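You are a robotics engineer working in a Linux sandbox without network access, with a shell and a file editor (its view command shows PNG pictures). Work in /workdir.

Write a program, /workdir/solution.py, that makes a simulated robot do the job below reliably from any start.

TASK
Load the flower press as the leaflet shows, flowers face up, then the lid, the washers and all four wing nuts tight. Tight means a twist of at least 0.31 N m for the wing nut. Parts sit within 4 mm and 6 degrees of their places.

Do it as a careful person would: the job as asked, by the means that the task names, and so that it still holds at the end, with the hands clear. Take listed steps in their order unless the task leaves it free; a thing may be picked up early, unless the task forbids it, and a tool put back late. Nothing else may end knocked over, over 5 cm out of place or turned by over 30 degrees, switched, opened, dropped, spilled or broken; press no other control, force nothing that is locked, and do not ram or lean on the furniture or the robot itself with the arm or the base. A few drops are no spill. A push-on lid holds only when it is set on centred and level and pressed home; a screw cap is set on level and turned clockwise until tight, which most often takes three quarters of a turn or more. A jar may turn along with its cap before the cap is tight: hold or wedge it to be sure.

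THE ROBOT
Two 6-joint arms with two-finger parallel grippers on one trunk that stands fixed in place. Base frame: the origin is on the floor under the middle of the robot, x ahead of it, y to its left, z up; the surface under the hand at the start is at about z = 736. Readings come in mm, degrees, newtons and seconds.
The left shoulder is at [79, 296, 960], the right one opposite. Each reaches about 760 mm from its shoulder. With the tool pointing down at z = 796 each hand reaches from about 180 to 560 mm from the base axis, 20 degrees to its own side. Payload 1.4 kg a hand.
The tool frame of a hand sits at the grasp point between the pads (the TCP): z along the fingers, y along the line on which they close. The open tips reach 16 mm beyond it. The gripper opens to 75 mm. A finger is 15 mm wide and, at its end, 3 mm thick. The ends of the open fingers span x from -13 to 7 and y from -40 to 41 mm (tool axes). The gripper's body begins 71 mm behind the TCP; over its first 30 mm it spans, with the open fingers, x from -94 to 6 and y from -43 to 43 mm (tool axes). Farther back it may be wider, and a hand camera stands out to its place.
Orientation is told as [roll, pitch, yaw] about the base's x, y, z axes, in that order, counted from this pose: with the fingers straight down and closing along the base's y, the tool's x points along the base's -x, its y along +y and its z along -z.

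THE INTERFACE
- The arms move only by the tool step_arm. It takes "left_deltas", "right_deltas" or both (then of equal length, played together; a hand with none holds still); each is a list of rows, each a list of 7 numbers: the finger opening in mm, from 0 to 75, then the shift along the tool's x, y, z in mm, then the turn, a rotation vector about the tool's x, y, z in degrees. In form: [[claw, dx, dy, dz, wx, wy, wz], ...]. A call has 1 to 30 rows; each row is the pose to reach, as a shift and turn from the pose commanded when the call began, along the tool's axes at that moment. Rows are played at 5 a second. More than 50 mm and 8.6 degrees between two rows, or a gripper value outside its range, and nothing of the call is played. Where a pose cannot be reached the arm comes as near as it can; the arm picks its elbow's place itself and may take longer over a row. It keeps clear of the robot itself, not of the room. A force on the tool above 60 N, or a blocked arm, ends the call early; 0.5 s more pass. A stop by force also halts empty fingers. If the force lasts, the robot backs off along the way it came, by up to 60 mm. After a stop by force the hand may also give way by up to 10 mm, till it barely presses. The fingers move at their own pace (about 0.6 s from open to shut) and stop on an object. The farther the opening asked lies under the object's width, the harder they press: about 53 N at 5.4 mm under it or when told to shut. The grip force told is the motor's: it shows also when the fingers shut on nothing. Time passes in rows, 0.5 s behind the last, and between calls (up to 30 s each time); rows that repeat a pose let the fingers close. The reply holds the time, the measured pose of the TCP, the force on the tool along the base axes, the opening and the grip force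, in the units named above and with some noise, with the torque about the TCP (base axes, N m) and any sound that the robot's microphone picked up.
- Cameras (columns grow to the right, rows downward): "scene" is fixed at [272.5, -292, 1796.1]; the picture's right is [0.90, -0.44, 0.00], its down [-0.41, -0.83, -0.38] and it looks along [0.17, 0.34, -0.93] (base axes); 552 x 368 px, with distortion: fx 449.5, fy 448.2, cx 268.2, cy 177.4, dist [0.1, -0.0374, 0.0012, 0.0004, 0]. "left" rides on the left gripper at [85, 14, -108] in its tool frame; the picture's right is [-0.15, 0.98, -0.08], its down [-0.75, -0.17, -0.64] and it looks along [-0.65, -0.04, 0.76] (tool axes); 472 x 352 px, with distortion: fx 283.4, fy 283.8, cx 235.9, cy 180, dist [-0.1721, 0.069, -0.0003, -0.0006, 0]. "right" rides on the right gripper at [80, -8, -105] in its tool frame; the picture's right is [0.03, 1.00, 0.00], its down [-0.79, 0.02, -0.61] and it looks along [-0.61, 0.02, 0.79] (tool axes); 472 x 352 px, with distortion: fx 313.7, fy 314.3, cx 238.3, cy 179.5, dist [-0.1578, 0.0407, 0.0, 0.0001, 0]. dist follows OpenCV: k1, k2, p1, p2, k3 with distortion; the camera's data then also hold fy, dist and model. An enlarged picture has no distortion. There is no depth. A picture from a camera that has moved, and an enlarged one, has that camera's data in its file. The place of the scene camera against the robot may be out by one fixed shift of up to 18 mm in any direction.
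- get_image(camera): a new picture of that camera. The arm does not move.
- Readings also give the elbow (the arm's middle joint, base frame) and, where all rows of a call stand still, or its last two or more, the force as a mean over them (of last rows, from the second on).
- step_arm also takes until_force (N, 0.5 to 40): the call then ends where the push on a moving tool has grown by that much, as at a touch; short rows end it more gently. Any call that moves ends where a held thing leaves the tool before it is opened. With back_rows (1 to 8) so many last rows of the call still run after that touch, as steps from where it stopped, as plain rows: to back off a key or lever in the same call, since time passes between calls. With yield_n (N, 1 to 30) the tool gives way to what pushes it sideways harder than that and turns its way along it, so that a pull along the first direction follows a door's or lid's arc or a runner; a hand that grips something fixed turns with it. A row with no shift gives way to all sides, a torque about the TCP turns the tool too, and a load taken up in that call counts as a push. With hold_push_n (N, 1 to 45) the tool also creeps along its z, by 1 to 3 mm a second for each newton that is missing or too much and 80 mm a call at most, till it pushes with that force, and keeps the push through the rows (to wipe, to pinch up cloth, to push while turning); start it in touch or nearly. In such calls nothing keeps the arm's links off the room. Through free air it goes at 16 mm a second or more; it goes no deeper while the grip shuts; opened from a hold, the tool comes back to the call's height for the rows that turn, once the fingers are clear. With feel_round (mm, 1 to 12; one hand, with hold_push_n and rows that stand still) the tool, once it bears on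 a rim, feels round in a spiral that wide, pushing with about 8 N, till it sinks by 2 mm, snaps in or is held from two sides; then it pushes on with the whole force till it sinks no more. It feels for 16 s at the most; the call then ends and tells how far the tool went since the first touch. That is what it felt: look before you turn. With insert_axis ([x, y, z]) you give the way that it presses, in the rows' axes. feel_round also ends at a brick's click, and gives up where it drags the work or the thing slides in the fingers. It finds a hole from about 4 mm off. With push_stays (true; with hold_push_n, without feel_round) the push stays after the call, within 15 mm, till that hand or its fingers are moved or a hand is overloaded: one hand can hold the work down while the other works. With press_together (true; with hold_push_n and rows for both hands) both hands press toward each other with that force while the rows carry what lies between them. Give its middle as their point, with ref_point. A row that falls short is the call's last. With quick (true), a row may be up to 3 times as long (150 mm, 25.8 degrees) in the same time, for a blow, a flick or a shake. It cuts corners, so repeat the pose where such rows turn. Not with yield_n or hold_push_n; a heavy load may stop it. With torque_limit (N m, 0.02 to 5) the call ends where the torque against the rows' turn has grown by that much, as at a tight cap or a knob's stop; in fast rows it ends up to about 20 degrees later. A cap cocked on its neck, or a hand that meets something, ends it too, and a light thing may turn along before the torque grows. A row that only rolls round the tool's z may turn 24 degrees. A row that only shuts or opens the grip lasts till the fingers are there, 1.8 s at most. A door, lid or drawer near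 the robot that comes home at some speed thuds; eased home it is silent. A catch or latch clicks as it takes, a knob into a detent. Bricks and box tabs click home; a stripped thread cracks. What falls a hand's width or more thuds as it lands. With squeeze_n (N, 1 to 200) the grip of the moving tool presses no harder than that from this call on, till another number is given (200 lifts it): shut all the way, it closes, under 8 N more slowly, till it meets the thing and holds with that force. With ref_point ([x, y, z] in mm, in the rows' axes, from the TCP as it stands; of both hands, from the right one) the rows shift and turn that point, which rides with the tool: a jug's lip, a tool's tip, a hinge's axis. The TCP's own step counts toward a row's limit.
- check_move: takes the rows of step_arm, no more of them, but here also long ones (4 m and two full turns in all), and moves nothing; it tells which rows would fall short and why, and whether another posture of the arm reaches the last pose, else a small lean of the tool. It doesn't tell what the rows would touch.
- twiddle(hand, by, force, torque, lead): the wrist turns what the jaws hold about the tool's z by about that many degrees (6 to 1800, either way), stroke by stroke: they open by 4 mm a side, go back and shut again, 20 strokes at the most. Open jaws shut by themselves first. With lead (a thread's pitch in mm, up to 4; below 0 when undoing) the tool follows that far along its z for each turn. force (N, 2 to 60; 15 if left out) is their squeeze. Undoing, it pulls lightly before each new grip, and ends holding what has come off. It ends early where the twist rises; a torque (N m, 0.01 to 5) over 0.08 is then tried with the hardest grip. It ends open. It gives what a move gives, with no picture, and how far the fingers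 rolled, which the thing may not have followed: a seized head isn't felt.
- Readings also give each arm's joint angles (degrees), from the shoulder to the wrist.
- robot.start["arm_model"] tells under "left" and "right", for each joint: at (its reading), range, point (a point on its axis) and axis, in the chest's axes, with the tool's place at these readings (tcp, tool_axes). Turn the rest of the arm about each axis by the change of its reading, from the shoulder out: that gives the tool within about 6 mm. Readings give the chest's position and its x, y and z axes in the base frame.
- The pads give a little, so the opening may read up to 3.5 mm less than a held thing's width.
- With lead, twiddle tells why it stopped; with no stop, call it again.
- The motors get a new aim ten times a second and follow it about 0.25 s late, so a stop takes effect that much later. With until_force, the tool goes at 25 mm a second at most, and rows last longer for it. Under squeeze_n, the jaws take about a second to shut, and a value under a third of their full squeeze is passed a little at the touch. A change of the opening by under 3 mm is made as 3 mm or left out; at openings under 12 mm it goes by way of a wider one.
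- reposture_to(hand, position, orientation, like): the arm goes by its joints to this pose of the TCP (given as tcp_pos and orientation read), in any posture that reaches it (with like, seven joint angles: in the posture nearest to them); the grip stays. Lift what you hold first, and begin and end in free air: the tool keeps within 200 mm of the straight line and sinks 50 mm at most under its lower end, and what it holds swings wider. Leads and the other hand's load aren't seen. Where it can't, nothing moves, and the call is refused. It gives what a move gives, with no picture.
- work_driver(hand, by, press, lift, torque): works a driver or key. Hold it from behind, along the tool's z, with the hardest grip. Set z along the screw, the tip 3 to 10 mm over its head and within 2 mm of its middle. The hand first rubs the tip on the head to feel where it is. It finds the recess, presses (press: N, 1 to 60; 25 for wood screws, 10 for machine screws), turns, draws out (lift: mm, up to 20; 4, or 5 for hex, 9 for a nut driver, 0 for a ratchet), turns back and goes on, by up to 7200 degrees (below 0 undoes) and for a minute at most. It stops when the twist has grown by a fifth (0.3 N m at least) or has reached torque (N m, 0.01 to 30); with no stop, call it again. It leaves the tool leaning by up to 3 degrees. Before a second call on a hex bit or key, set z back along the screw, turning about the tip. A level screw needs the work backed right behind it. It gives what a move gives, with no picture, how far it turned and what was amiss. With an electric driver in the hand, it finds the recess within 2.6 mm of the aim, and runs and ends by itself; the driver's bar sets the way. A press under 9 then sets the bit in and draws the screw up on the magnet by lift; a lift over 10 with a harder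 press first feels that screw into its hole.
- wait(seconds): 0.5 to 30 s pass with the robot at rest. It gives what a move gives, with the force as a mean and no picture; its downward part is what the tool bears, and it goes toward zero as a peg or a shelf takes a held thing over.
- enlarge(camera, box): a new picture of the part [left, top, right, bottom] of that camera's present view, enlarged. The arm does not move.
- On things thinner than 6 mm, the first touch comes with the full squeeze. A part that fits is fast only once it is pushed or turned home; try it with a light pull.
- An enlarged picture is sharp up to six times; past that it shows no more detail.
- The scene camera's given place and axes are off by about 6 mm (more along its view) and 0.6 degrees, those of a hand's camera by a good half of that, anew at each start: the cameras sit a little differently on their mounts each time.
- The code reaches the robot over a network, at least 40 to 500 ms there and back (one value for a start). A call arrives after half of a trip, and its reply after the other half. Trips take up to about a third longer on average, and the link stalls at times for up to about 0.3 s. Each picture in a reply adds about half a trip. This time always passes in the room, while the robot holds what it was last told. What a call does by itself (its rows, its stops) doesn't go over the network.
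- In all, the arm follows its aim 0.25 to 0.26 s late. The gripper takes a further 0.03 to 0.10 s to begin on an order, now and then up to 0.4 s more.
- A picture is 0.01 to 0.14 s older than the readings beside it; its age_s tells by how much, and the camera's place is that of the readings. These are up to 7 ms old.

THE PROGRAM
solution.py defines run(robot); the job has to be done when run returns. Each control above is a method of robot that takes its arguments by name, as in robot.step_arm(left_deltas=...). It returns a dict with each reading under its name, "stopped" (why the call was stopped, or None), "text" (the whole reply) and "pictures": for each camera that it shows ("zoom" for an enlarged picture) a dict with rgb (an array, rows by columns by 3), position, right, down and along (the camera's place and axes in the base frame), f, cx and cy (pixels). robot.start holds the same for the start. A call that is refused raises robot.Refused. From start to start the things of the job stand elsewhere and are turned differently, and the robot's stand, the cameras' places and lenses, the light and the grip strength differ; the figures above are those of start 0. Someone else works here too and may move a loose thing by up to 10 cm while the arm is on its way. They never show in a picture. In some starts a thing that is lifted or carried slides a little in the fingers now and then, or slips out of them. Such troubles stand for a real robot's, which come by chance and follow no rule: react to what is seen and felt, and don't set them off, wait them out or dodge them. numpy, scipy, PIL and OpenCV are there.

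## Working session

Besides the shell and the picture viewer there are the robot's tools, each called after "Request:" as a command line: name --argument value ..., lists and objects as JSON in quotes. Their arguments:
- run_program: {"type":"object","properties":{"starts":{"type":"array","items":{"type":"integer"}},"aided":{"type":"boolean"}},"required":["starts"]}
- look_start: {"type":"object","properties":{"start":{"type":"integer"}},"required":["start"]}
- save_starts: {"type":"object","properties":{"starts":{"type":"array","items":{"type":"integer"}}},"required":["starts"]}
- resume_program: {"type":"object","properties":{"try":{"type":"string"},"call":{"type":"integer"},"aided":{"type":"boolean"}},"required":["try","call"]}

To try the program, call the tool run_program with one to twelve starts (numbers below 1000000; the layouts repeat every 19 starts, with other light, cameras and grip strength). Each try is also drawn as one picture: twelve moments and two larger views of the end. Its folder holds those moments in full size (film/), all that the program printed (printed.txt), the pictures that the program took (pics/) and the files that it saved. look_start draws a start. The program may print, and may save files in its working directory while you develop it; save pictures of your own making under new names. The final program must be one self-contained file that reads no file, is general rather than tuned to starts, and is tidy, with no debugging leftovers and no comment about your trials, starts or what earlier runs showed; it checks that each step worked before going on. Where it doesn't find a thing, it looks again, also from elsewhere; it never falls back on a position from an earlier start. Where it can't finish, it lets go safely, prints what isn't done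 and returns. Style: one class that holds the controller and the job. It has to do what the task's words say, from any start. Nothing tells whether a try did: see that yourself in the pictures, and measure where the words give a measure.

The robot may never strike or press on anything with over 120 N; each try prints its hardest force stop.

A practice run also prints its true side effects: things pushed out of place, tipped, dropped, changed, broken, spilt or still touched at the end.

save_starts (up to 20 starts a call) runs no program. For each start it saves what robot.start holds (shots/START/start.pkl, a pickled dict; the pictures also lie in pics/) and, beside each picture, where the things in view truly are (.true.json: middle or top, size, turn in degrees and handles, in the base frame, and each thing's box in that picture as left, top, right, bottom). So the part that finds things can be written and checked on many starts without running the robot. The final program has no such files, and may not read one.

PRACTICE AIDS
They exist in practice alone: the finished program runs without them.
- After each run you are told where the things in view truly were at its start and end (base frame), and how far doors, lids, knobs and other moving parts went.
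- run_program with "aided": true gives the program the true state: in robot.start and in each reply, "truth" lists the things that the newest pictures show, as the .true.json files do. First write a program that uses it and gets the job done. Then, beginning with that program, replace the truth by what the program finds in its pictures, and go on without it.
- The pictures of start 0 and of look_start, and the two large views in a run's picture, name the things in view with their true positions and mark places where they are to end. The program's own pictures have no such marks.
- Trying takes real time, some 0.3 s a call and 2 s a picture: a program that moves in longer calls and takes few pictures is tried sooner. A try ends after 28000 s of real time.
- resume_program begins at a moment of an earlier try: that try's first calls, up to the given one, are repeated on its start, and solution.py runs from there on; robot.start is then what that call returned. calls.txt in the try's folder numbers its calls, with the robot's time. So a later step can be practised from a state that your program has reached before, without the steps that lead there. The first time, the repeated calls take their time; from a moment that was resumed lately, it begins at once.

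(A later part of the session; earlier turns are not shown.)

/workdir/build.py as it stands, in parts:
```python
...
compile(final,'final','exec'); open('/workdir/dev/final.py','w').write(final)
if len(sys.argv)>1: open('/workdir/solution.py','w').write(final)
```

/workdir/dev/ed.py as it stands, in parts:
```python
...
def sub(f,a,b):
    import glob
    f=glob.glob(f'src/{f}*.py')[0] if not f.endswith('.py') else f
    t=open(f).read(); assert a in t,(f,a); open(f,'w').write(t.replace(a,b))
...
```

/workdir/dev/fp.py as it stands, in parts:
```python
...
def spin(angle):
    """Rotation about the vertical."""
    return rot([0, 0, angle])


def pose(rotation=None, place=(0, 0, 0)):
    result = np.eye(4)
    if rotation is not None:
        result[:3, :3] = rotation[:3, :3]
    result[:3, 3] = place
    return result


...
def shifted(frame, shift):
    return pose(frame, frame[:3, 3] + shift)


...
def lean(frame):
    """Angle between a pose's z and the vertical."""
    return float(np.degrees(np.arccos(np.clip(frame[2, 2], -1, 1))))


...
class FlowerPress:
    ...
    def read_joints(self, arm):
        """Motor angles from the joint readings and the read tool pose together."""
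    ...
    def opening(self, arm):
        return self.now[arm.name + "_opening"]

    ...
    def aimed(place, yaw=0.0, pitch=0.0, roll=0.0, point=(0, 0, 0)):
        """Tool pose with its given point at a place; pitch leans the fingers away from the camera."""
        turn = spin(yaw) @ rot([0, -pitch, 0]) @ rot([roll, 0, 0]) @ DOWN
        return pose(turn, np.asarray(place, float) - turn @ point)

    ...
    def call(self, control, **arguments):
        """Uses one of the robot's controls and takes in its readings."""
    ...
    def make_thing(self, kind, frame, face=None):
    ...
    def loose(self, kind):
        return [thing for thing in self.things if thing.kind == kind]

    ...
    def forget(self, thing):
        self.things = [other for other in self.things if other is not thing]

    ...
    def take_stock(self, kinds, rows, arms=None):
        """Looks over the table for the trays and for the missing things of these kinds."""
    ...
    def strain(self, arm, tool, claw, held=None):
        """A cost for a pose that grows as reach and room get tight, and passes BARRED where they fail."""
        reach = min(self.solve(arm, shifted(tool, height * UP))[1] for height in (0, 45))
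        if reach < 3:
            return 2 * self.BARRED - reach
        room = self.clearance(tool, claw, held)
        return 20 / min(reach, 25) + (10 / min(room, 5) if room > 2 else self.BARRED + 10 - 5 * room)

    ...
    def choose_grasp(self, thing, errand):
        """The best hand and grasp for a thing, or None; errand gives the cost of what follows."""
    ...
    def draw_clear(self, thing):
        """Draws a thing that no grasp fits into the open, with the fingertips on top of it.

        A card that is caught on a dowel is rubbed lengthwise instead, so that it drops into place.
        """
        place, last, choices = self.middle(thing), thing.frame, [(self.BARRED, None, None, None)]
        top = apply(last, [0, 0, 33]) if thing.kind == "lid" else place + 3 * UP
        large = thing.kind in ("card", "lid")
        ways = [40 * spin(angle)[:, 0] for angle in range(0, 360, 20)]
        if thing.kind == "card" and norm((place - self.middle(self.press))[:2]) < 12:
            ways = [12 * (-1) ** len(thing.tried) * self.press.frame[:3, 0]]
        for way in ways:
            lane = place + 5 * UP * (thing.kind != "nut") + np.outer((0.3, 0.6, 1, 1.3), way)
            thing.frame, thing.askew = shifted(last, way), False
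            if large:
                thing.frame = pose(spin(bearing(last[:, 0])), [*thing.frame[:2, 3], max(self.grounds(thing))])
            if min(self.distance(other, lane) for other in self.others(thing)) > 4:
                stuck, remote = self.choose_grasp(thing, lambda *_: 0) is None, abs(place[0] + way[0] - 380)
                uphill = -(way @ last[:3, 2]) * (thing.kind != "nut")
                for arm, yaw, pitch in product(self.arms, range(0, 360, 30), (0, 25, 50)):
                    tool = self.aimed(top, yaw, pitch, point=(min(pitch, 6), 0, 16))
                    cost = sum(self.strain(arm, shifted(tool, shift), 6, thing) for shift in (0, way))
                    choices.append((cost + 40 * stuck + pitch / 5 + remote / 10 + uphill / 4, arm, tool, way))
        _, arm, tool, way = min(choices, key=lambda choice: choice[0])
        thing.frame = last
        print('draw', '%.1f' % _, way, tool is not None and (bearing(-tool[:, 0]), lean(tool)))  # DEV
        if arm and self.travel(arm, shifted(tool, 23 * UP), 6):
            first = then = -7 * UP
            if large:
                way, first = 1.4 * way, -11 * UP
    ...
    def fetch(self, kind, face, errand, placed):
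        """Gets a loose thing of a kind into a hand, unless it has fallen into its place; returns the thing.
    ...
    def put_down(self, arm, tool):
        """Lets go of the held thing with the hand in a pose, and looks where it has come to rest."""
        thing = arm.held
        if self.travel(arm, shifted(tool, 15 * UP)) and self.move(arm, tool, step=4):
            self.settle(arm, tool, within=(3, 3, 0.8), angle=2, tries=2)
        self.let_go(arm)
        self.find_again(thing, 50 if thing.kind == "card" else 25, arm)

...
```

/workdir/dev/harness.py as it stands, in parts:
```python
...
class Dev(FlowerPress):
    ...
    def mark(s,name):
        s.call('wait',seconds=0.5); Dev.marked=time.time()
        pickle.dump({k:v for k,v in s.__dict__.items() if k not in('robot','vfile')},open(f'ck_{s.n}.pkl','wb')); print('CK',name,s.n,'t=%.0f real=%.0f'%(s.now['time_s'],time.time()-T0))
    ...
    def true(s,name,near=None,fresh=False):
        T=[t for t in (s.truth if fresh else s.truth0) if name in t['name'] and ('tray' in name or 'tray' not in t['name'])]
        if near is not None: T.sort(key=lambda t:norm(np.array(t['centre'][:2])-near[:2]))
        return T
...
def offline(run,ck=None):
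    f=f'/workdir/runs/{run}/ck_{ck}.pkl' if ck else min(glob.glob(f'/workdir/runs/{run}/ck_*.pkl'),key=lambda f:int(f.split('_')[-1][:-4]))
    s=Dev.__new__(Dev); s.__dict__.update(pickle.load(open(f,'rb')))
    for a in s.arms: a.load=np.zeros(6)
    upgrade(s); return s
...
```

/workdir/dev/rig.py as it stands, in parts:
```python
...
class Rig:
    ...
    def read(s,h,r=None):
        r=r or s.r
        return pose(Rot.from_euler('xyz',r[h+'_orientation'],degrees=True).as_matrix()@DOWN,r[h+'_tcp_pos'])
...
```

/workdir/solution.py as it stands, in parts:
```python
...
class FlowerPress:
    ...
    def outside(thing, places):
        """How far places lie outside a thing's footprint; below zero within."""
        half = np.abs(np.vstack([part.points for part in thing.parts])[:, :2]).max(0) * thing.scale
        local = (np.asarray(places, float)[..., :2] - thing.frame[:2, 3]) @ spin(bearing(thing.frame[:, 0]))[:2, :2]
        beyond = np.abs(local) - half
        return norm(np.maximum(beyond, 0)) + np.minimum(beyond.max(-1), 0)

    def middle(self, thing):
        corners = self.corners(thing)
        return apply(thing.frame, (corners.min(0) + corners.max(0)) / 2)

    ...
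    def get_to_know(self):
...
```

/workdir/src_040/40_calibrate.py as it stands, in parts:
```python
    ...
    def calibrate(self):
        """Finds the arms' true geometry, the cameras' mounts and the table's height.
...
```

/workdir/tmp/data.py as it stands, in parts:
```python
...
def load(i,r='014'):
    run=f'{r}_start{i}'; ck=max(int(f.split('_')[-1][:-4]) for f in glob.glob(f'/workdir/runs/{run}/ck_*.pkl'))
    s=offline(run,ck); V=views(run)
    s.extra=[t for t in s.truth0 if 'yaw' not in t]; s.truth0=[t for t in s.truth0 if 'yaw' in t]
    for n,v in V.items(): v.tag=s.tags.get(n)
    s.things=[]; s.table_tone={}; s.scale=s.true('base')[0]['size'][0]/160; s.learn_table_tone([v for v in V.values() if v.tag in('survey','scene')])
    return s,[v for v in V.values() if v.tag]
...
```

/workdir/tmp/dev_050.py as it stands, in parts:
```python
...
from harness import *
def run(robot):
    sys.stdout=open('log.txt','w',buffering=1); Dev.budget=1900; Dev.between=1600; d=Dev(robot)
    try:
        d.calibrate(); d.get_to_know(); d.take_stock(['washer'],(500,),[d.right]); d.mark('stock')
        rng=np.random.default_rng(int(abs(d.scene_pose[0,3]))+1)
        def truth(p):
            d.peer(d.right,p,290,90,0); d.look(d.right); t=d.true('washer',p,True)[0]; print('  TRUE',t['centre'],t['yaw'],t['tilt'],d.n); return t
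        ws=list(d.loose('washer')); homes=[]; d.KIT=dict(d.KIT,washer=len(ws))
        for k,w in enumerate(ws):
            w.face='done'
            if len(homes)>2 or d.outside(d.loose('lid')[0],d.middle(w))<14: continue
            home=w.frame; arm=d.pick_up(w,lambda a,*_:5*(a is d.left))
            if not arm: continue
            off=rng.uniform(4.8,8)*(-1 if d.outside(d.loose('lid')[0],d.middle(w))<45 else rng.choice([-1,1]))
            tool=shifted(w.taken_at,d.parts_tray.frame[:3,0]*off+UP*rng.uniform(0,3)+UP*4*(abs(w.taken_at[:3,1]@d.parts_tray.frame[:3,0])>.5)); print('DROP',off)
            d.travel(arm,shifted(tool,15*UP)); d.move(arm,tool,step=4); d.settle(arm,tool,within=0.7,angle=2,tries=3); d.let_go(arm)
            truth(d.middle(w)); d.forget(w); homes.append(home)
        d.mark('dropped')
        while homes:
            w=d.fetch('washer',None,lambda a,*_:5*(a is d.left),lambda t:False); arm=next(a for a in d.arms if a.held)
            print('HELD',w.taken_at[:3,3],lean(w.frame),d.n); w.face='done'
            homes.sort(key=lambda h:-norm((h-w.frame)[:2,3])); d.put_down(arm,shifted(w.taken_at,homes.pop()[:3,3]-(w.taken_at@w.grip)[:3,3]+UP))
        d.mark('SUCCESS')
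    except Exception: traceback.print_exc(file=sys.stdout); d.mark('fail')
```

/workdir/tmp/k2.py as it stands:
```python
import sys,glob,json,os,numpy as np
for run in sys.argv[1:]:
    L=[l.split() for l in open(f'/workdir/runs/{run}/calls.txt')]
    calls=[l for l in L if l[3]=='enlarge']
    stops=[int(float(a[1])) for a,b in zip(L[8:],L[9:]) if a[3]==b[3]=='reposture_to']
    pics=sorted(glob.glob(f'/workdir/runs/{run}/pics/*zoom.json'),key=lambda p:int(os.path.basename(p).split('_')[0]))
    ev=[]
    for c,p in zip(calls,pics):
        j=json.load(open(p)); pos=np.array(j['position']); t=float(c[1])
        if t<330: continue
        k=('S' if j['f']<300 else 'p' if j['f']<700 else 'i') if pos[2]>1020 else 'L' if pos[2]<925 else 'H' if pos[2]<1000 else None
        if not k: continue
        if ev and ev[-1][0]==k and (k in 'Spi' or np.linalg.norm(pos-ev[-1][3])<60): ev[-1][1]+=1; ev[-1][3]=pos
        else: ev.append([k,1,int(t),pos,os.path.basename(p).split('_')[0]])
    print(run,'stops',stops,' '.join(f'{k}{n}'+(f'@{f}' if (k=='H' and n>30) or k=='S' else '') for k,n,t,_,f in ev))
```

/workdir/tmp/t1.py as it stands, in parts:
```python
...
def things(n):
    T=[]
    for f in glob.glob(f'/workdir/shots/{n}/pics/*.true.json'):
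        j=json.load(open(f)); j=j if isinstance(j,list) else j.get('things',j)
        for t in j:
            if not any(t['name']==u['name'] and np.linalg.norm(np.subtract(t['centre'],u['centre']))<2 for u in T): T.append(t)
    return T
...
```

```bash
cd /workdir && sed -n 1,13p src/40_calibrate.py; ls shots | tr '\n' ' ' | head -c 900; python3 - <<'E'
s=open('/workdir/tmp/dev_050.py').read()
s=s.replace("def run(robot):\n    sys.stdout=open('log.txt','w',buffering=1); Dev.budget=1900; Dev.between=1600; d=Dev(robot)",'''def resumed(robot):
    class Shim:
        start=pickle.load(open('/workdir/shots/115/start.pkl','rb'))
        def __getattr__(s,k): return getattr(robot,k)
    d=Dev(Shim()); d.call('wait',seconds=0.5)
    try:
        for a in d.arms: a.q=d.read_joints(a); a.claw=d.opening(a)
        d.calibrate(); d.take_stock(['base'],(500,330)); d.press=d.loose('base')[0] if d.loose('base') else d.make_thing('base',pose(spin(55),[340,-10,d.table]))
        trays=sorted(d.loose('tray'),key=lambda t:t.frame[1,3]); d.parts_tray,d.card_tray=trays[0],trays[-1]
        if not d.loose('base'): d.things.append(d.press)
        d.mark('stock')
        for k in range(4):
            w=d.fetch('washer',None,lambda a,*_:5*(a is d.left),lambda t:False); arm=next(a for a in d.arms if a.held)
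            print('HELD',w.taken_at[:3,3],lean(w.frame),d.n); w.face='done'
            d.put_down(arm,shifted(w.taken_at,np.r_[300+40*k,-400,d.table+1]-(w.taken_at@w.grip)[:3,3]))
            if not k: d.KIT=dict(d.KIT,washer=1); break
        d.mark('SUCCESS')
    except Exception: traceback.print_exc(file=sys.stdout); d.mark('fail')
def run(robot):
    sys.stdout=open('log.txt','w',buffering=1); Dev.budget=1900; Dev.between=1600
    if robot.start['time_s']>100: return resumed(robot)
    d=Dev(robot)''')
open('/workdir/tmp/dev_051.py','w').write(s)
E
cat runs/041_start115/printed.txt | cut -c1-300; python3 tmp/k2.py 041_start115 | cut -c1-400
```

```text
    # ------------------------------------------------------------------ calibration

    # x, distance from the middle, height of the tool, yaw inward, pitch, roll
    TOUR = [(230, 300, 200, 0, -12, 0), (290, 230, 190, 25, -12, 0), (320, 170, 170, 55, -12, 8),
            (280, 120, 150, 90, -5, -10), (310, 70, 150, 115, -15, 10), (290, 10, 130, 135, 0, -8),
            (320, 110, 100, 85, -15, -12), (260, 30, 110, 55, 5, 15), (220, 130, 90, 15, -20, -10),
            (280, 100, 140, -20, -15, 12), (290, 170, 100, -55, 0, -12), (260, 220, 150, -80, -20, 10),
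            (330, 260, 120, -100, -10, -12), (260, 330, 90, -50, -25, 0), (250, 310, 110, 0, -5, 15),
            (320, 350, 100, 50, -15, -15), (430, 330, 130, 85, -5, 12), (380, 220, 170, 100, 0, 0)]
    FINGER_MARK = np.array([6.6, 1.4, 12.2])
    MAP_CORNER = np.array([110.0, -520.0])
    MAP_SHAPE = (520, 1160)

0 1 10 1000 1001 1002 1003 1004 1005 1006 1007 1008 1009 1010 1011 1012 1013 1014 1015 1016 1017 1018 1019 1020 1021 1022 1023 1024 1025 1026 1027 1028 1029 1030 1031 1032 1033 1034 1035 1036 1037 1038 1039 1040 1041 1042 1043 1044 1045 1046 1047 1048 1049 105 1050 1051 1052 1053 1054 1055 1056 1057 1058 1059 1060 1061 1062 1063 1064 1065 1066 1067 1068 1069 107 1070 1071 1072 1073 1074 1075 1076 1077 1078 1079 1080 1081 1082 1083 1084 1085 1086 1087 1088 1089 1090 1091 1092 1093 1094 1095 1096 1097 1098 1099 11 1100 1101 1102 1103 1104 1105 1106 1107 1108 1109 1110 1111 1112 1113 1114 1115 1116 1117 1118 1119 115 12 13 14 15 16 17 18 19 2 3 4 5 6 7 8 9 Stopped because no washer could be found. Not done: putting on the lid and the washers, tightening the wing nuts.
041_start115 stops [] i4 L4 S6@225 L4 p2 H1 H3 H2 H1 L5 H7 L6 H2 L5 H7 L6 H2 L5 H10 L6 H2 L5 H7 L6 H2 L5 H7 L6 H2 L6 H7 L6 H2 L5 H19 L6 H2 L4 S6@716 H1 L4 H4 H11 S11@774 i11 H1 i3 H1 i13 L5 H5 L2 H2 L5 H7 L2 H2 L5 H5 L2 H2 S11@1018 i12 H1 i1 H1 i3 H1 i6 S33@1122 i1 H1 i1 H1 i2 H1 i4 H1 i2 H1 i9 S22@1262 H1 i6 H1 i1 H1 i2 H1 i6
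```

Request:
save_starts --starts '[115]'

```text
shots/115: start.pkl, pics/000_scene.true.json, pics/000_right.true.json, pics/000_left.true.json
```

```bash
cd /workdir && python3 - <<'E'
s=open('/workdir/tmp/dev_051.py').read()
s=s.replace("        d.mark('stock')\n        for k in range(4):","        d.KIT=dict(d.KIT,washer=1); d.mark('stock')\n        old=Dev.clashes; Dev.clashes=lambda s,t: old(s,t) or (t.kind=='washer' and s.outside(s.press,s.middle(t))<15)\n        for k in range(4):")
s=s.replace("d.take_stock(['base'],(500,330)); d.press=d.loose('base')[0] if d.loose('base') else d.make_thing","d.take_stock([],(500,)); d.press=d.make_thing")
s=s.replace("        d.calibrate(); d.take_stock([],","        import json; T=json.load(open('/workdir/shots/115/pics/000_scene.true.json')); T=T if isinstance(T,list) else T['things']; d.scale=[t for t in T if 'base' in t['name']][0]['size'][0]/160; print(d.scale)\n        d.calibrate(); d.take_stock([],")
open('/workdir/tmp/dev_051.py','w').write(s)
import json; T=json.load(open('/workdir/shots/115/pics/000_scene.true.json')); print(type(T), str(T)[:600])
E
python3 -c "
import json; T=json.load(open('/workdir/shots/115/pics/000_scene.true.json')); T=T if isinstance(T,list) else T['things']; print([t for t in T if 'base' in t['name']])"
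cp tmp/dev_051.py solution.py; python3 -m py_compile solution.py
```

```text
<class 'dict'> {'time_s': 0.0, 'things': [{'name': 'flower press base', 'centre': [532.0, 10.0, 779.0], 'size': [150.0, 90.0, 69.0], 'yaw': 71.0, 'tilt': 0, 'foot_top_z': [744.0, 814.0], 'box': [263, 154, 305, 212]}, {'name': 'spacer card', 'centre': [418.0, 201.0, 761.0], 'size': [112.0, 47.0, 4.0], 'yaw': 89.0, 'tilt': 0, 'foot_top_z': [759.0, 762.0], 'box': [213, 138, 229, 166]}, {'name': 'daisy blotter', 'centre': [564.0, 184.0, 761.0], 'size': [112.0, 47.0, 4.0], 'yaw': 84.0, 'tilt': 0, 'foot_top_z': [759.0, 762.0], 'box': [255, 129, 283, 156]}, {'name': 'spacer card', 'centre': [639.0, 179.0, 761.0], '
[{'name': 'flower press base', 'centre': [532.0, 10.0, 779.0], 'size': [150.0, 90.0, 69.0], 'yaw': 71.0, 'tilt': 0, 'foot_top_z': [744.0, 814.0], 'box': [263, 154, 305, 212]}]
```

Request:
resume_program --try "041_start115" --call 953 --aided true

```text
start 115: the program ran to its end; ended at 2356 s after 240 calls; force stops 0; side effects: none; picture: runs/052_start115/film.png
truly, at the start (base frame, mm): flower press base middle [532.0, 10.0, 779.0], turned 71.0 degrees; spacer card middle [418.0, 201.0, 761.0], turned 89.0 degrees; daisy blotter middle [564.0, 184.0, 761.0], turned 84.0 degrees; spacer card middle [639.0, 179.0, 761.0], turned 81.0 degrees; pansy blotter middle [505.0, 333.0, 761.0], turned -80.0 degrees; spacer card middle [492.0, 185.0, 761.0], turned 83.0 degrees; fern blotter middle [660.0, 317.0, 761.0], turned -108.0 degrees; spacer card middle [582.0, 323.0, 761.0], turned 80.0 degrees; flower press lid middle [537.0, -191.0, 777.0], turned -175.0 degrees; thick washer middle [526.0, -264.0, 760.0], turned 104.0 degrees; thick washer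 middle [540.0, -315.0, 760.0], turned 107.0 degrees; wing nut middle [414.0, -185.0, 757.0], turned -9.0 degrees; wing nut middle [413.0, -219.0, 757.0], turned 76.0 degrees; wing nut middle [394.0, -299.0, 753.0], turned -128.0 degrees; wing nut middle [474.0, -358.0, 757.0], turned 167.0 degrees; iron middle [283.0, 756.0, 958.0], turned -88.0 degrees
truly, at the end (base frame, mm): flower press base middle [348.0, -24.0, 779.0], turned 52.0 degrees; spacer card middle [349.0, -24.0, 765.0], turned 52.0 degrees; daisy blotter middle [349.0, -24.0, 769.0], turned 52.0 degrees; pansy blotter middle [348.0, -23.0, 776.0], turned 52.0 degrees; spacer card middle [348.0, -24.0, 772.0], turned 52.0 degrees; fern blotter middle [347.0, -24.0, 783.0], turned 52.0 degrees; spacer card middle [349.0, -24.0, 779.0], turned -128.0 degrees; flower press lid middle [348.0, -23.0, 804.0], turned -128.0 degrees; thick washer middle [288.0, -409.0, 746.0], turned -57.0 degrees; wing nut middle [413.0, -184.0, 757.0], turned -9.0 degrees; wing nut middle [412.0, -218.0, 757.0], turned 76.0 degrees; wing nut middle [394.0, -299.0, 753.0], turned -128.0 degrees; wing nut middle [473.0, -358.0, 757.0], turned 167.0 degrees; iron middle [283.0, 756.0, 958.0], turned -88.0 degrees; wing nut tray middle [529.0, -232.0, 752.0], turned -74.0 degrees; blotter tray middle [535.0, 261.0, 752.0], turned -96.0 degrees
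```

```bash
cd /workdir && grep -v '^  \[' runs/052_start115/log.txt | cut -c1-200 | head -50
```

```text
0.9375
28 1350 [0.32 0.92] 745.2511829986286
20 1469 [0.23 0.67] 745.723439803953
8 1121 [0.23 0.62] 745.7702802056605
3 1089 [0.23 0.58] 745.6229634716129
[-1.58  1.16  0.19  2.04  0.21  1.91  0.35  2.49 -0.43  0.06 -1.41 -3.38  1.83 -3.18 -0.2   0.11 -0.62]
[ 1.56  0.58 -0.03 -2.19 -1.49  1.17 -0.35 -2.49  0.35 -0.12 -1.    1.68  1.55  1.61  0.17  0.2  -0.21]
5
[0.2  0.11 0.15 0.13 0.04 0.26 1.46 1.1  1.13 0.05 0.06 0.52 0.2  0.35 0.04 0.17 0.19 1.16]
CK stock 116 t=2072 real=211
tip [-0.95 -0.3  -0.  ] 90 -12.3
grasp washer [ 503.95 -205.14  750.37] ('right', [(0, 0, -0.4), 192, -2.5, 14, 0], 27, '25.5')
   settled [ 0.33  1.32 -1.05 -0.13  0.19  0.21] [10.98 48.03 86.24 33.73 91.41 -0.01]
   settled [-0.42  1.44 -0.92 -0.17  0.23  0.  ] [10.82 48.08 86.22 33.72 91.2  -0.39]
   settled [-0.35  0.99 -0.92 -0.26  0.24  0.07] [10.7  48.08 86.2  33.71 91.1  -0.4 ]
  seized 14.9 [-0.77 -0.88  0.93  0.18 -0.24 -0.02]
   held 0.90 1 [-0.09 -0.    0.18 -0.05 -0.22  0.03] 14.9
HELD [ 498.19 -205.86  767.22] 0.1952204897632161 230
CK SUCCESS 240 t=2355 real=505
```

Request:
run_program --starts '[7,5,4,8]' --aided true

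```text
start 7: the program ran to its end; ended at 662 s after 385 calls; force stops 0; side effects: none; picture: runs/053_start7/film.png
truly, at the start (base frame, mm): flower press base middle [550.0, -29.0, 772.0], turned -172.0 degrees; spacer card middle [544.0, 323.0, 750.0], turned 92.0 degrees; daisy blotter middle [627.0, 328.0, 750.0], turned -92.0 degrees; spacer card middle [624.0, 175.0, 750.0], turned 102.0 degrees; pansy blotter middle [388.0, 174.0, 750.0], turned 96.0 degrees; spacer card middle [471.0, 320.0, 750.0], turned 98.0 degrees; fern blotter middle [549.0, 174.0, 750.0], turned -75.0 degrees; spacer card middle [469.0, 178.0, 750.0], turned 105.0 degrees; flower press lid middle [625.0, -170.0, 764.0], turned 116.0 degrees; thick washer middle [533.0, -156.0, 749.0], turned -67.0 degrees; thick washer middle [553.0, -212.0, 749.0], turned -73.0 degrees; thick washer middle [570.0, -269.0, 749.0], turned 97.0 degrees; thick washer middle [586.0, -319.0, 749.0], turned -79.0 degrees; wing nut middle [367.0, -112.0, 743.0], turned -9.0 degrees; wing nut middle [352.0, -293.0, 743.0], turned 158.0 degrees; wing nut middle [462.0, -236.0, 747.0], turned 49.0 degrees
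truly, at the end (base frame, mm): flower press base middle [550.0, -29.0, 772.0], turned -172.0 degrees; spacer card middle [544.0, 323.0, 750.0], turned 92.0 degrees; daisy blotter middle [627.0, 328.0, 750.0], turned -92.0 degrees; spacer card middle [624.0, 175.0, 750.0], turned 102.0 degrees; pansy blotter middle [388.0, 174.0, 750.0], turned 96.0 degrees; spacer card middle [471.0, 320.0, 750.0], turned 98.0 degrees; fern blotter middle [549.0, 174.0, 750.0], turned -75.0 degrees; spacer card middle [469.0, 178.0, 750.0], turned 105.0 degrees; flower press lid middle [623.0, -170.0, 764.0], turned 116.0 degrees; thick washer middle [536.0, -158.0, 749.0], turned -67.0 degrees; thick washer middle [551.0, -212.0, 749.0], turned -73.0 degrees; thick washer middle [581.0, -264.0, 739.0], turned 85.0 degrees; thick washer middle [585.0, -319.0, 749.0], turned -99.0 degrees; wing nut middle [367.0, -112.0, 743.0], turned -9.0 degrees; wing nut middle [352.0, -293.0, 743.0], turned 158.0 degrees; wing nut middle [461.0, -237.0, 747.0], turned 49.0 degrees

start 5: the program ran to its end; ended at 1707 s after 866 calls; force stops 0; side effects: none; picture: runs/053_start5/film.png
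truly, at the start (base frame, mm): flower press base middle [514.0, 19.0, 778.0], turned -158.0 degrees; spacer card middle [510.0, 232.0, 760.0], turned -86.0 degrees; daisy blotter middle [664.0, 246.0, 760.0], turned 96.0 degrees; spacer card middle [570.0, 378.0, 760.0], turned 89.0 degrees; pansy blotter middle [491.0, 372.0, 760.0], turned -84.0 degrees; spacer card middle [593.0, 242.0, 760.0], turned 98.0 degrees; fern blotter middle [438.0, 223.0, 760.0], turned 84.0 degrees; spacer card middle [645.0, 394.0, 760.0], turned 100.0 degrees; flower press lid middle [640.0, -186.0, 773.0], turned 98.0 degrees; thick washer middle [547.0, -109.0, 759.0], turned -75.0 degrees; thick washer middle [558.0, -158.0, 759.0], turned -81.0 degrees; thick washer middle [567.0, -214.0, 759.0], turned 101.0 degrees; thick washer middle [574.0, -264.0, 759.0], turned 84.0 degrees; wing nut middle [454.0, 87.0, 752.0], turned -82.0 degrees; wing nut middle [478.0, -201.0, 756.0], turned 68.0 degrees; wing nut middle [406.0, -181.0, 752.0], turned 177.0 degrees
truly, at the end (base frame, mm): flower press base middle [514.0, 19.0, 778.0], turned -158.0 degrees; spacer card middle [510.0, 232.0, 760.0], turned -86.0 degrees; daisy blotter middle [664.0, 246.0, 760.0], turned 96.0 degrees; spacer card middle [570.0, 378.0, 760.0], turned 89.0 degrees; pansy blotter middle [491.0, 372.0, 760.0], turned -84.0 degrees; spacer card middle [593.0, 242.0, 760.0], turned 98.0 degrees; fern blotter middle [438.0, 223.0, 760.0], turned 84.0 degrees; spacer card middle [645.0, 394.0, 760.0], turned 100.0 degrees; flower press lid middle [647.0, -183.0, 773.0], turned 97.0 degrees; thick washer middle [557.0, -105.0, 759.0], turned -76.0 degrees; thick washer middle [550.0, -157.0, 749.0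], turned -85.0 degrees; thick washer middle [560.0, -212.0, 749.0], turned 107.0 degrees; thick washer middle [581.0, -267.0, 759.0], turned 85.0 degrees; wing nut middle [454.0, 87.0, 752.0], turned -82.0 degrees; wing nut middle [486.0, -195.0, 756.0], turned 67.0 degrees; wing nut middle [406.0, -181.0, 752.0], turned 177.0 degrees

start 4: the program ran to its end; ended at 920 s after 536 calls; force stops 0; side effects: none; picture: runs/053_start4/film.png
truly, at the start (base frame, mm): flower press base middle [517.0, 9.0, 781.0], turned 95.0 degrees; spacer card middle [440.0, 213.0, 759.0], turned -104.0 degrees; daisy blotter middle [650.0, 171.0, 759.0], turned -87.0 degrees; spacer card middle [578.0, 187.0, 759.0], turned 86.0 degrees; pansy blotter middle [603.0, 325.0, 759.0], turned -109.0 degrees; spacer card middle [529.0, 335.0, 759.0], turned 69.0 degrees; fern blotter middle [672.0, 310.0, 759.0], turned 78.0 degrees; spacer card middle [510.0, 200.0, 759.0], turned 81.0 degrees; flower press lid middle [575.0, -191.0, 777.0], turned -20.0 degrees; thick washer middle [506.0, -137.0, 760.0], turned -99.0 degrees; thick washer middle [503.0, -251.0, 760.0], turned 86.0 degrees; thick washer middle [501.0, -301.0, 760.0], turned -86.0 degrees; wing nut middle [383.0, -85.0, 750.0], turned 32.0 degrees; wing nut middle [355.0, -382.0, 750.0], turned 25.0 degrees; wing nut middle [357.0, -229.0, 750.0], turned -117.0 degrees; wing nut middle [413.0, -298.0, 757.0], turned -174.0 degrees
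truly, at the end (base frame, mm): flower press base middle [517.0, 9.0, 781.0], turned 95.0 degrees; spacer card middle [440.0, 213.0, 759.0], turned -104.0 degrees; daisy blotter middle [650.0, 171.0, 759.0], turned -87.0 degrees; spacer card middle [578.0, 187.0, 759.0], turned 86.0 degrees; pansy blotter middle [603.0, 325.0, 759.0], turned -109.0 degrees; spacer card middle [529.0, 335.0, 759.0], turned 69.0 degrees; fern blotter middle [672.0, 310.0, 759.0], turned 78.0 degrees; spacer card middle [510.0, 200.0, 759.0], turned 81.0 degrees; flower press lid middle [597.0, -179.0, 776.0], turned -23.0 degrees; thick washer middle [524.0, -126.0, 756.0], turned -96.0 degrees; thick washer middle [536.0, -256.0, 750.0], turned 92.0 degrees; thick washer middle [501.0, -304.0, 750.0], turned -66.0 degrees; wing nut middle [383.0, -85.0, 750.0], turned 32.0 degrees; wing nut middle [355.0, -382.0, 750.0], turned 25.0 degrees; wing nut middle [358.0, -228.0, 750.0], turned -117.0 degrees; wing nut middle [438.0, -309.0, 757.0], turned -169.0 degrees

start 8: the program ran to its end; ended at 1351 s after 743 calls; force stops 0; side effects: none; picture: runs/053_start8/film.png
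truly, at the start (base frame, mm): flower press base middle [527.0, 5.0, 780.0], turned -180.0 degrees; spacer card middle [550.0, 395.0, 759.0], turned 76.0 degrees; daisy blotter middle [481.0, 246.0, 759.0], turned -84.0 degrees; spacer card middle [565.0, 248.0, 759.0], turned 95.0 degrees; fern blotter middle [477.0, 396.0, 759.0], turned -95.0 degrees; spacer card middle [404.0, 243.0, 759.0], turned -75.0 degrees; pansy blotter middle [636.0, 252.0, 759.0], turned 98.0 degrees; spacer card middle [636.0, 399.0, 759.0], turned -87.0 degrees; flower press lid middle [655.0, -147.0, 774.0], turned -156.0 degrees; thick washer middle [553.0, -118.0, 760.0], turned -86.0 degrees; thick washer middle [557.0, -177.0, 760.0], turned 102.0 degrees; thick washer middle [561.0, -228.0, 760.0], turned 85.0 degrees; thick washer middle [565.0, -285.0, 760.0], turned -85.0 degrees; wing nut middle [475.0, -124.0, 757.0], turned 111.0 degrees; wing nut middle [412.0, -264.0, 752.0], turned 13.0 degrees; wing nut middle [439.0, -198.0, 752.0], turned -54.0 degrees
truly, at the end (base frame, mm): flower press base middle [527.0, 5.0, 780.0], turned -180.0 degrees; spacer card middle [550.0, 395.0, 759.0], turned 76.0 degrees; daisy blotter middle [481.0, 246.0, 759.0], turned -84.0 degrees; spacer card middle [565.0, 248.0, 759.0], turned 95.0 degrees; fern blotter middle [477.0, 396.0, 759.0], turned -95.0 degrees; spacer card middle [404.0, 243.0, 759.0], turned -75.0 degrees; pansy blotter middle [636.0, 252.0, 759.0], turned 98.0 degrees; spacer card middle [636.0, 399.0, 759.0], turned -87.0 degrees; flower press lid middle [647.0, -140.0, 775.0], turned -158.0 degrees; thick washer middle [543.0, -117.0, 749.0], turned -84.0 degrees; thick washer middle [551.0, -181.0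, 749.0], turned 117.0 degrees; thick washer middle [532.0, -221.0, 749.0], turned 69.0 degrees; thick washer middle [559.0, -287.0, 749.0], turned -81.0 degrees; wing nut middle [481.0, -123.0, 757.0], turned 111.0 degrees; wing nut middle [412.0, -264.0, 752.0], turned 13.0 degrees; wing nut middle [439.0, -198.0, 752.0], turned -54.0 degrees
```

```bash
cd /workdir && cp solution_040.py solution.py; for s in 7 5 4 8; do echo == $s; grep -v '^  \[' runs/053_start$s/log.txt | awk '/CK dropped/{f=1} f' | awk '/^grasp/{g=$0; next} /settled/{st=$0; n++; next} {if ($0 ~ /seized/) print "      " g; if (n>=4 && $0 !~ /seized/) print "   (" n " settles) " st; n=0; print}' | grep -v 'held ' | cut -c1-150 | head -60; done
```

```text
== 7
CK dropped 179 t=295 real=345
      grasp washer [ 600.53 -323.97  740.14] ('right', [(0, 0, -0.4), 15, 0, 16, 0], 32, '9.1')
  seized 16.4 [-1.98 -0.88  0.61 -0.64  0.34  0.65]
HELD [ 598.61 -324.21  756.75] 0.3969653814841826 243
tip [-0.98 -0.18  0.  ] 30 -11.5
draw 17.3 [-40.   0.   0.] (119.99999999999999, 180.0)
   (4 settles)    settled [ 1.07 -1.09 -5.36 -0.7  -0.4  -0.07] [ 20.87  61.69  62.09  56.7   87.72 -37.42]
draw 22.0 [-40.   0.   0.] (-90.00000000000001, 180.0)
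      grasp washer [ 527.92 -284.7   740.13] ('right', [(0, 0, -0.4), 75, 0, 0, 0], 32, '4.5')
  seized 17.1 [ 0.37 -0.35  0.6  -0.07  0.22  0.33]
HELD [ 526.17 -281.52  754.76] 0.5228156713646682 350
      grasp washer [ 494.93 -168.43  740.14] ('right', [(0, 0, -0.4), 90, 0, 0, 0], 32, '4.4')
  seized 16.4 [ 0.36  0.66  0.22  0.49 -0.17 -0.18]
HELD [ 493.41 -166.16  754.4 ] 0.8140118837603126 375
CK SUCCESS 385 t=662 real=835
== 5
CK dropped 181 t=304 real=374
      grasp washer [ 581.1  -265.98  758.55] ('right', [(0, 0, -4.5), 105, 0, 0, 0], 32, '-0.6')
  seized 15.2 [ 0.38  0.05 -0.03  0.04 -0.19 -0.1 ]
HELD [ 579.84 -260.77  768.98] 0.3188926861813849 239
draw 30.8 [-40.   0.   0.] (-0.0, 130.0)
draw 31.8 [-40.   0.   0.] (29.999999999999993, 130.0)
draw 30.9 [-40.   0.   0.] (-0.0, 130.0)
draw 31.9 [-40.   0.   0.] (29.999999999999993, 130.0)
draw 30.8 [-40.   0.   0.] (-0.0, 130.0)
draw 32.0 [-40.   0.   0.] (29.999999999999993, 130.0)
tip [-0.15  0.99  0.  ] 90 791.1
tip [-0.99 -0.15 -0.  ] 74 832.9
tip [0.99 0.1  0.  ] 59 828.9
draw 30.7 [-40.   0.   0.] (-0.0, 130.0)
draw 32.1 [-40.   0.   0.] (29.999999999999993, 130.0)
tip [-0.99 -0.12 -0.  ] 77 828.1
draw 31.1 [-40.   0.   0.] (-0.0, 130.0)
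draw 32.2 [-40.   0.   0.] (-0.0, 130.0)
tip [-0.99 -0.14 -0.  ] 69 827.9
draw 30.4 [-40.   0.   0.] (-0.0, 130.0)
draw 32.2 [-40.   0.   0.] (-0.0, 130.0)
tip [-1.   -0.09 -0.  ] 65 822.3
draw 31.0 [-40.   0.   0.] (-0.0, 130.0)
draw 32.2 [-40.   0.   0.] (-0.0, 130.0)
Traceback (most recent call last):
  File "solution.py", line 44, in run
    w=d.fetch('washer',None,lambda a,*_:5*(a is d.left),lambda t:False); arm=next(a for a in d.arms if a.held)
  File "/workdir/dev/fp.py", line 1725, in fetch
    self.take_stock([kind], [(500,), (250, 420, 590), (300, 470)][searches - 1])
    ~~~~~~~~~~~~~~~^^^^^^^^^^^^^^^^^^^^^^^^^^^^^^^^^^^^^^^^^^^^^^^^^^^^^^^^^^^^^
  File "/workdir/dev/fp.py", line 1405, in take_stock
    there = self.inspect(self.nearer_arm(self.middle(thing)), thing, 25)
  File "/workdir/dev/fp.py", line 1364, in inspect
    views.append(self.close_up(arm, thing, half + 6))
                 ~~~~~~~~~~~~~^^^^^^^^^^^^^^^^^^^^^^
  File "/workdir/dev/fp.py", line 1357, in close_up
    return self.look(arm, self.around(self.middle(thing), np.abs(self.corners(thing)[:, 0]).max() + margin))
           ~~~~~~~~~^^^^^^^^^^^^^^^^^^^^^^^^^^^^^^^^^^^^^^^^^^^^^^^^^^^^^^^^^^^^^^^^^^^^^^^^^^^^^^^^^^^^^^^^
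  File "/workdir/dev/harness.py", line 26, in look
    v=super().look(*a,**k); v.n=s.n; v.truth=getattr(s,'truth',None)
  File "/workdir/dev/fp.py", line 475, in look
    picture = self.call("enlarge", camera=name, box=box)["pictures"]["zoom"]
              ~~~~~~~~~^^^^^^^^^^^^^^^^^^^^^^^^^^^^^^^^^
  File "/workdir/dev/harness.py", line 17, in call
    if time.time()-T0>Dev.budget or (Dev.budget<1e9 and time.time()-max(T0,Dev.marked)>Dev.between) or (Dev.budget<1e9 and os.path.exists('/workdir/ST
                                                                                                                                                      
KeyError: 'dev budget'
CK fail 866 t=1707 real=1903
== 4
CK dropped 211 t=356 real=405
tip [0.35 0.94 0.  ] 85 195.6
draw 13.3 [-40.   0.   0.] (90.0, 180.0)
      grasp washer [ 457.4  -241.56  750.41] ('right', [(0, 0, -0.4), 0, 0, 0, 0], 32, '4.5')
  seized 17.3 [ 1.25 -0.31  0.49  0.15 -0.92  0.18]
HELD [ 458.58 -240.37  765.35] 0.9074595852280432 367
tip [ 1.   -0.02  0.  ] 42 -12.4
tip [1.   0.05 0.  ] 39 -12.3
      grasp washer [ 539.23 -297.31  750.43] ('right', [(0, 0, -0.4), 0, 0, 8, 0], 32, '6.3')
  seized 16.2 [ 1.12 -0.36  1.2   0.19 -0.84  0.01]
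HELD [ 541.84 -296.98  766.82] 0.21743793294493102 527
CK SUCCESS 536 t=920 real=1066
== 8
CK dropped 201 t=307 real=409
draw 30.0 [-40.   0.   0.] (-0.0, 130.0)
draw 21.6 [-37.59  13.68   0.  ] (-90.00000000000001, 180.0)
      grasp washer [ 525.17 -235.8   749.74] ('right', [(0, 0, -0.4), 90, 0, 0, 0], 32, '4.5')
  seized 15.7 [ 0.01 -0.76  1.66 -0.33 -0.47  0.2 ]
HELD [ 523.49 -232.4   765.6 ] 0.40924171208272797 322
draw 29.7 [-40.   0.   0.] (-0.0, 130.0)
draw 29.4 [-40.   0.   0.] (-0.0, 130.0)
      grasp washer [ 504.99 -313.61  749.74] ('right', [(0, 0, -0.4), 90, 0, 0, 0], 32, '4.5')
  seized 16.8 [ 0.04 -1.51  1.29  0.19 -0.25  0.45]
HELD [ 503.03 -310.98  765.07] 0.9622796220830386 495
tip [-0.4   0.92 -0.  ] 94 -7.8
tip [-0.36  0.93 -0.  ] 91 -8.1
tip [-0.26  0.97  0.  ] 89 -9.9
tip [ 0.21 -0.98  0.  ] 87 192.0
tip [-0.24  0.97 -0.  ] 95 400.3
tip [1.   0.07 0.  ] 56 382.6
draw 29.9 [-40.   0.   0.] (-0.0, 130.0)
tip [ 0.97  0.25 -0.  ] 92 395.6
draw 29.7 [-40.   0.   0.] (-0.0, 130.0)
tip [0.93 0.38 0.  ] 57 389.5
draw 21.8 [-40.   0.   0.] (-90.00000000000001, 180.0)
      grasp washer [ 518.55 -194.02  749.72] ('right', [(0, 0, -0.4), 90, 0, 0, 0], 32, '4.5')
  seized 16.1 [ 0.02 -1.47  1.26 -0.48 -0.41 -0.25]
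HELD [ 515.98 -191.54  765.21] 0.4912625933308427 734
CK SUCCESS 743 t=1351 real=1674
```

```bash
cd /workdir && python3 - <<'E'
import sys; sys.path.insert(0,'/workdir/dev')
from ed import *
sub('60','''                    tool = self.aimed(top, yaw, pitch, point=(min(pitch, 6), 0, 16))
                    cost = sum(self.strain(arm, shifted(tool, shift), 6, thing) for shift in (0, way))''','''                    tool = self.aimed(top + lead * way, yaw, pitch, point=(min(pitch, 6), 0, 16))
                    cost = sum(self.strain(arm, shifted(tool, shift), 6, thing) for shift in (0, way))''')
sub('60','''        large = thing.kind in ("card", "lid")
        ways = [40''','''        large, lead = thing.kind in ("card", "lid"), 0.1 * (thing.kind == "washer")
        ways = [40''')
E
python3 build.py; cat > tmp/q1.py <<'E'
import sys; sys.path.insert(0,'/workdir/dev')
from harness import *
import io,contextlib
for run,ck in(('053_start5',866),('053_start8',743),('053_start7',385)):
    s=offline(run,ck)
    s.things=[t for t in s.things if t.kind not in('washer','lid')]
    for y in(-80,-27,27,80):
        w=s.make_thing('washer',s.parts_tray.frame@pose(None,[s.WASHER_RAIL-13,y,s.TRAY_FLOOR])); s.things.append(w)
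        s.travel=lambda *a,**k:False
        f=io.StringIO()
        with contextlib.redirect_stdout(f): g=s.choose_grasp(w,lambda *_:0); s.draw_clear(w)
        print(run,s.middle(w),g and g.hold,f.getvalue().strip().split('\n')[-1]); s.forget(w)
E
time python3 tmp/q1.py; grep -n "def travel" -A40 src/20_motion.py
```

```text
053_start5 [ 574.79 -264.08  748.61] None draw 22.0 [-37.59 -13.68   0.  ] (-90.00000000000001, 180.0)
053_start5 [ 566.34 -211.76  748.61] None draw 20.8 [-40.   0.   0.] (-90.00000000000001, 180.0)
053_start5 [ 557.72 -158.45  748.61] None draw 20.2 [-40.   0.   0.] (119.99999999999999, 180.0)
053_start5 [ 549.27 -106.13  748.61] None draw 20.3 [-40.   0.   0.] (119.99999999999999, 180.0)
053_start8 [ 555.31 -290.18  749.91] None draw 19.2 [-40.   0.   0.] (-90.00000000000001, 180.0)
053_start8 [ 551.53 -237.32  749.91] None draw 18.9 [-40.   0.   0.] (90.0, 180.0)
053_start8 [ 547.69 -183.45  749.91] None draw 18.9 [-40.   0.   0.] (90.0, 180.0)
053_start8 [ 543.91 -130.59  749.91] None draw 18.7 [-40.   0.   0.] (119.99999999999999, 180.0)
053_start7 [ 570.91 -328.23  740.26] None draw 21.5 [-40.   0.   0.] (-90.00000000000001, 180.0)
053_start7 [ 556.1  -277.34  740.26] None draw 19.4 [-40.   0.   0.] (-90.00000000000001, 180.0)
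053_start7 [ 541.02 -225.49  740.26] None draw 18.0 [-40.   0.   0.] (-90.00000000000001, 180.0)
053_start7 [ 526.22 -174.6   740.26] None draw 16.6 [-40.   0.   0.] (119.99999999999999, 180.0)
111:    def travel(self, arm, goal, claw=None):
112-        """Brings a hand to a pose once the other has made room."""
113-        if not self.other(arm).parked:
114-            self.park(self.other(arm))
115-        return self.cross(arm, goal, claw)
116-
117-    def cross(self, arm, goal, claw=None):
118-        """Goes up, across everything on the table and down to a pose."""
119-        arm.parked = False
120-        start, end = self.raised(arm, self.hand(arm)), self.raised(arm, goal)
121-        path = self.line(arm, self.hand(arm), start, 15)
122-        claws = None if claw is None else [arm.claw] * len(path) + [claw]
123-        for q in self.arc(self.solve(arm, start)[0], self.solve(arm, end)[0], 0.6 if arm.held else 1.0):
124-            tool = arm.foot @ self.chain(arm, q + self.sag(arm, q) + arm.offset)[0]
125-            path.append(self.solve(arm, self.raised(arm, tool))[0])
126-        return self.drive(arm, path + self.line(arm, end, goal, 15), claws)
127-
128-    def park(self, arm):
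129-        place = [230, arm.side * 330, self.table] if arm.held else [250, arm.side * 430, 960]
130-        goal = self.aimed(place)
131-        if arm.held:
132-            goal = self.raised(arm, pose(spin(-bearing(-self.hand(arm)[:, 0])) @ self.hand(arm)[:3, :3], place))
133-        arm.parked = self.cross(arm, goal)
134-
135-    def other(self, arm):
136-        return self.right if arm is self.left else self.left
137-
138-    def anchor(self, arm):
139-        """Commands the pose in which the hand is, so that its aim is known exactly."""
140-        here = self.read_pose(arm)
141-        with suppress(self.robot.Refused):
142-            self.call("reposture_to", hand=arm.name, like=self.now[arm.name + "_joint angles"],
143-                      position=self.now[arm.name + "_tcp_pos"], orientation=self.now[arm.name + "_orientation"])
144-            arm.aim = here
145-
146-    def settle(self, arm, goal, point=(0, 0, 0), within=(0.4, 0.4, 0.6), angle=(1.0, 1.0, 0.6), tries=10):
147-        """Inches a point of the tool to its goal by short kicks that just overcome stiction."""
148-        offset = pose(None, point)
149-        scale = np.r_[np.broadcast_to(within, 3), np.broadcast_to(angle, 3)]
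150-        for attempt in range(tries + 1):
151-            error = gap(goal @ offset, self.hand(arm) @ offset) / scale
real	1m56.033s
user	1m52.802s
sys	0m0.123s
```

```bash
cd /workdir && python3 - <<'E'
s=open('/workdir/tmp/dev_050.py').read()
s=s.replace("Dev.budget=1900; Dev.between=1600","Dev.budget=1350; Dev.between=1000")
s=s.replace("d.get_to_know(); d.take_stock(","d.get_to_know(); lid=d.fetch('lid',None,lambda a,*_:5*(a is d.left),lambda t:False); d.put_down(d.right,shifted(lid.taken_at,np.r_[400,-440,d.table+1]-(lid.taken_at@lid.grip)[:3,3])); d.take_stock(")
s=s.replace("d.outside(d.loose('lid')[0],d.middle(w))<14","False").replace("(-1 if d.outside(d.loose('lid')[0],d.middle(w))<45 else rng.choice([-1,1]))","rng.choice([-1,-1,1])")
open('/workdir/tmp/dev_054.py','w').write(s); open('/workdir/solution.py','w').write(s)
E
python3 -m py_compile solution.py; grep -n "rng.choice\|False: cont" solution.py | cut -c1-150
```

```text
13:            if len(homes)>2 or False: continue
16:            off=rng.uniform(4.8,8)*rng.choice([-1,-1,1])
```

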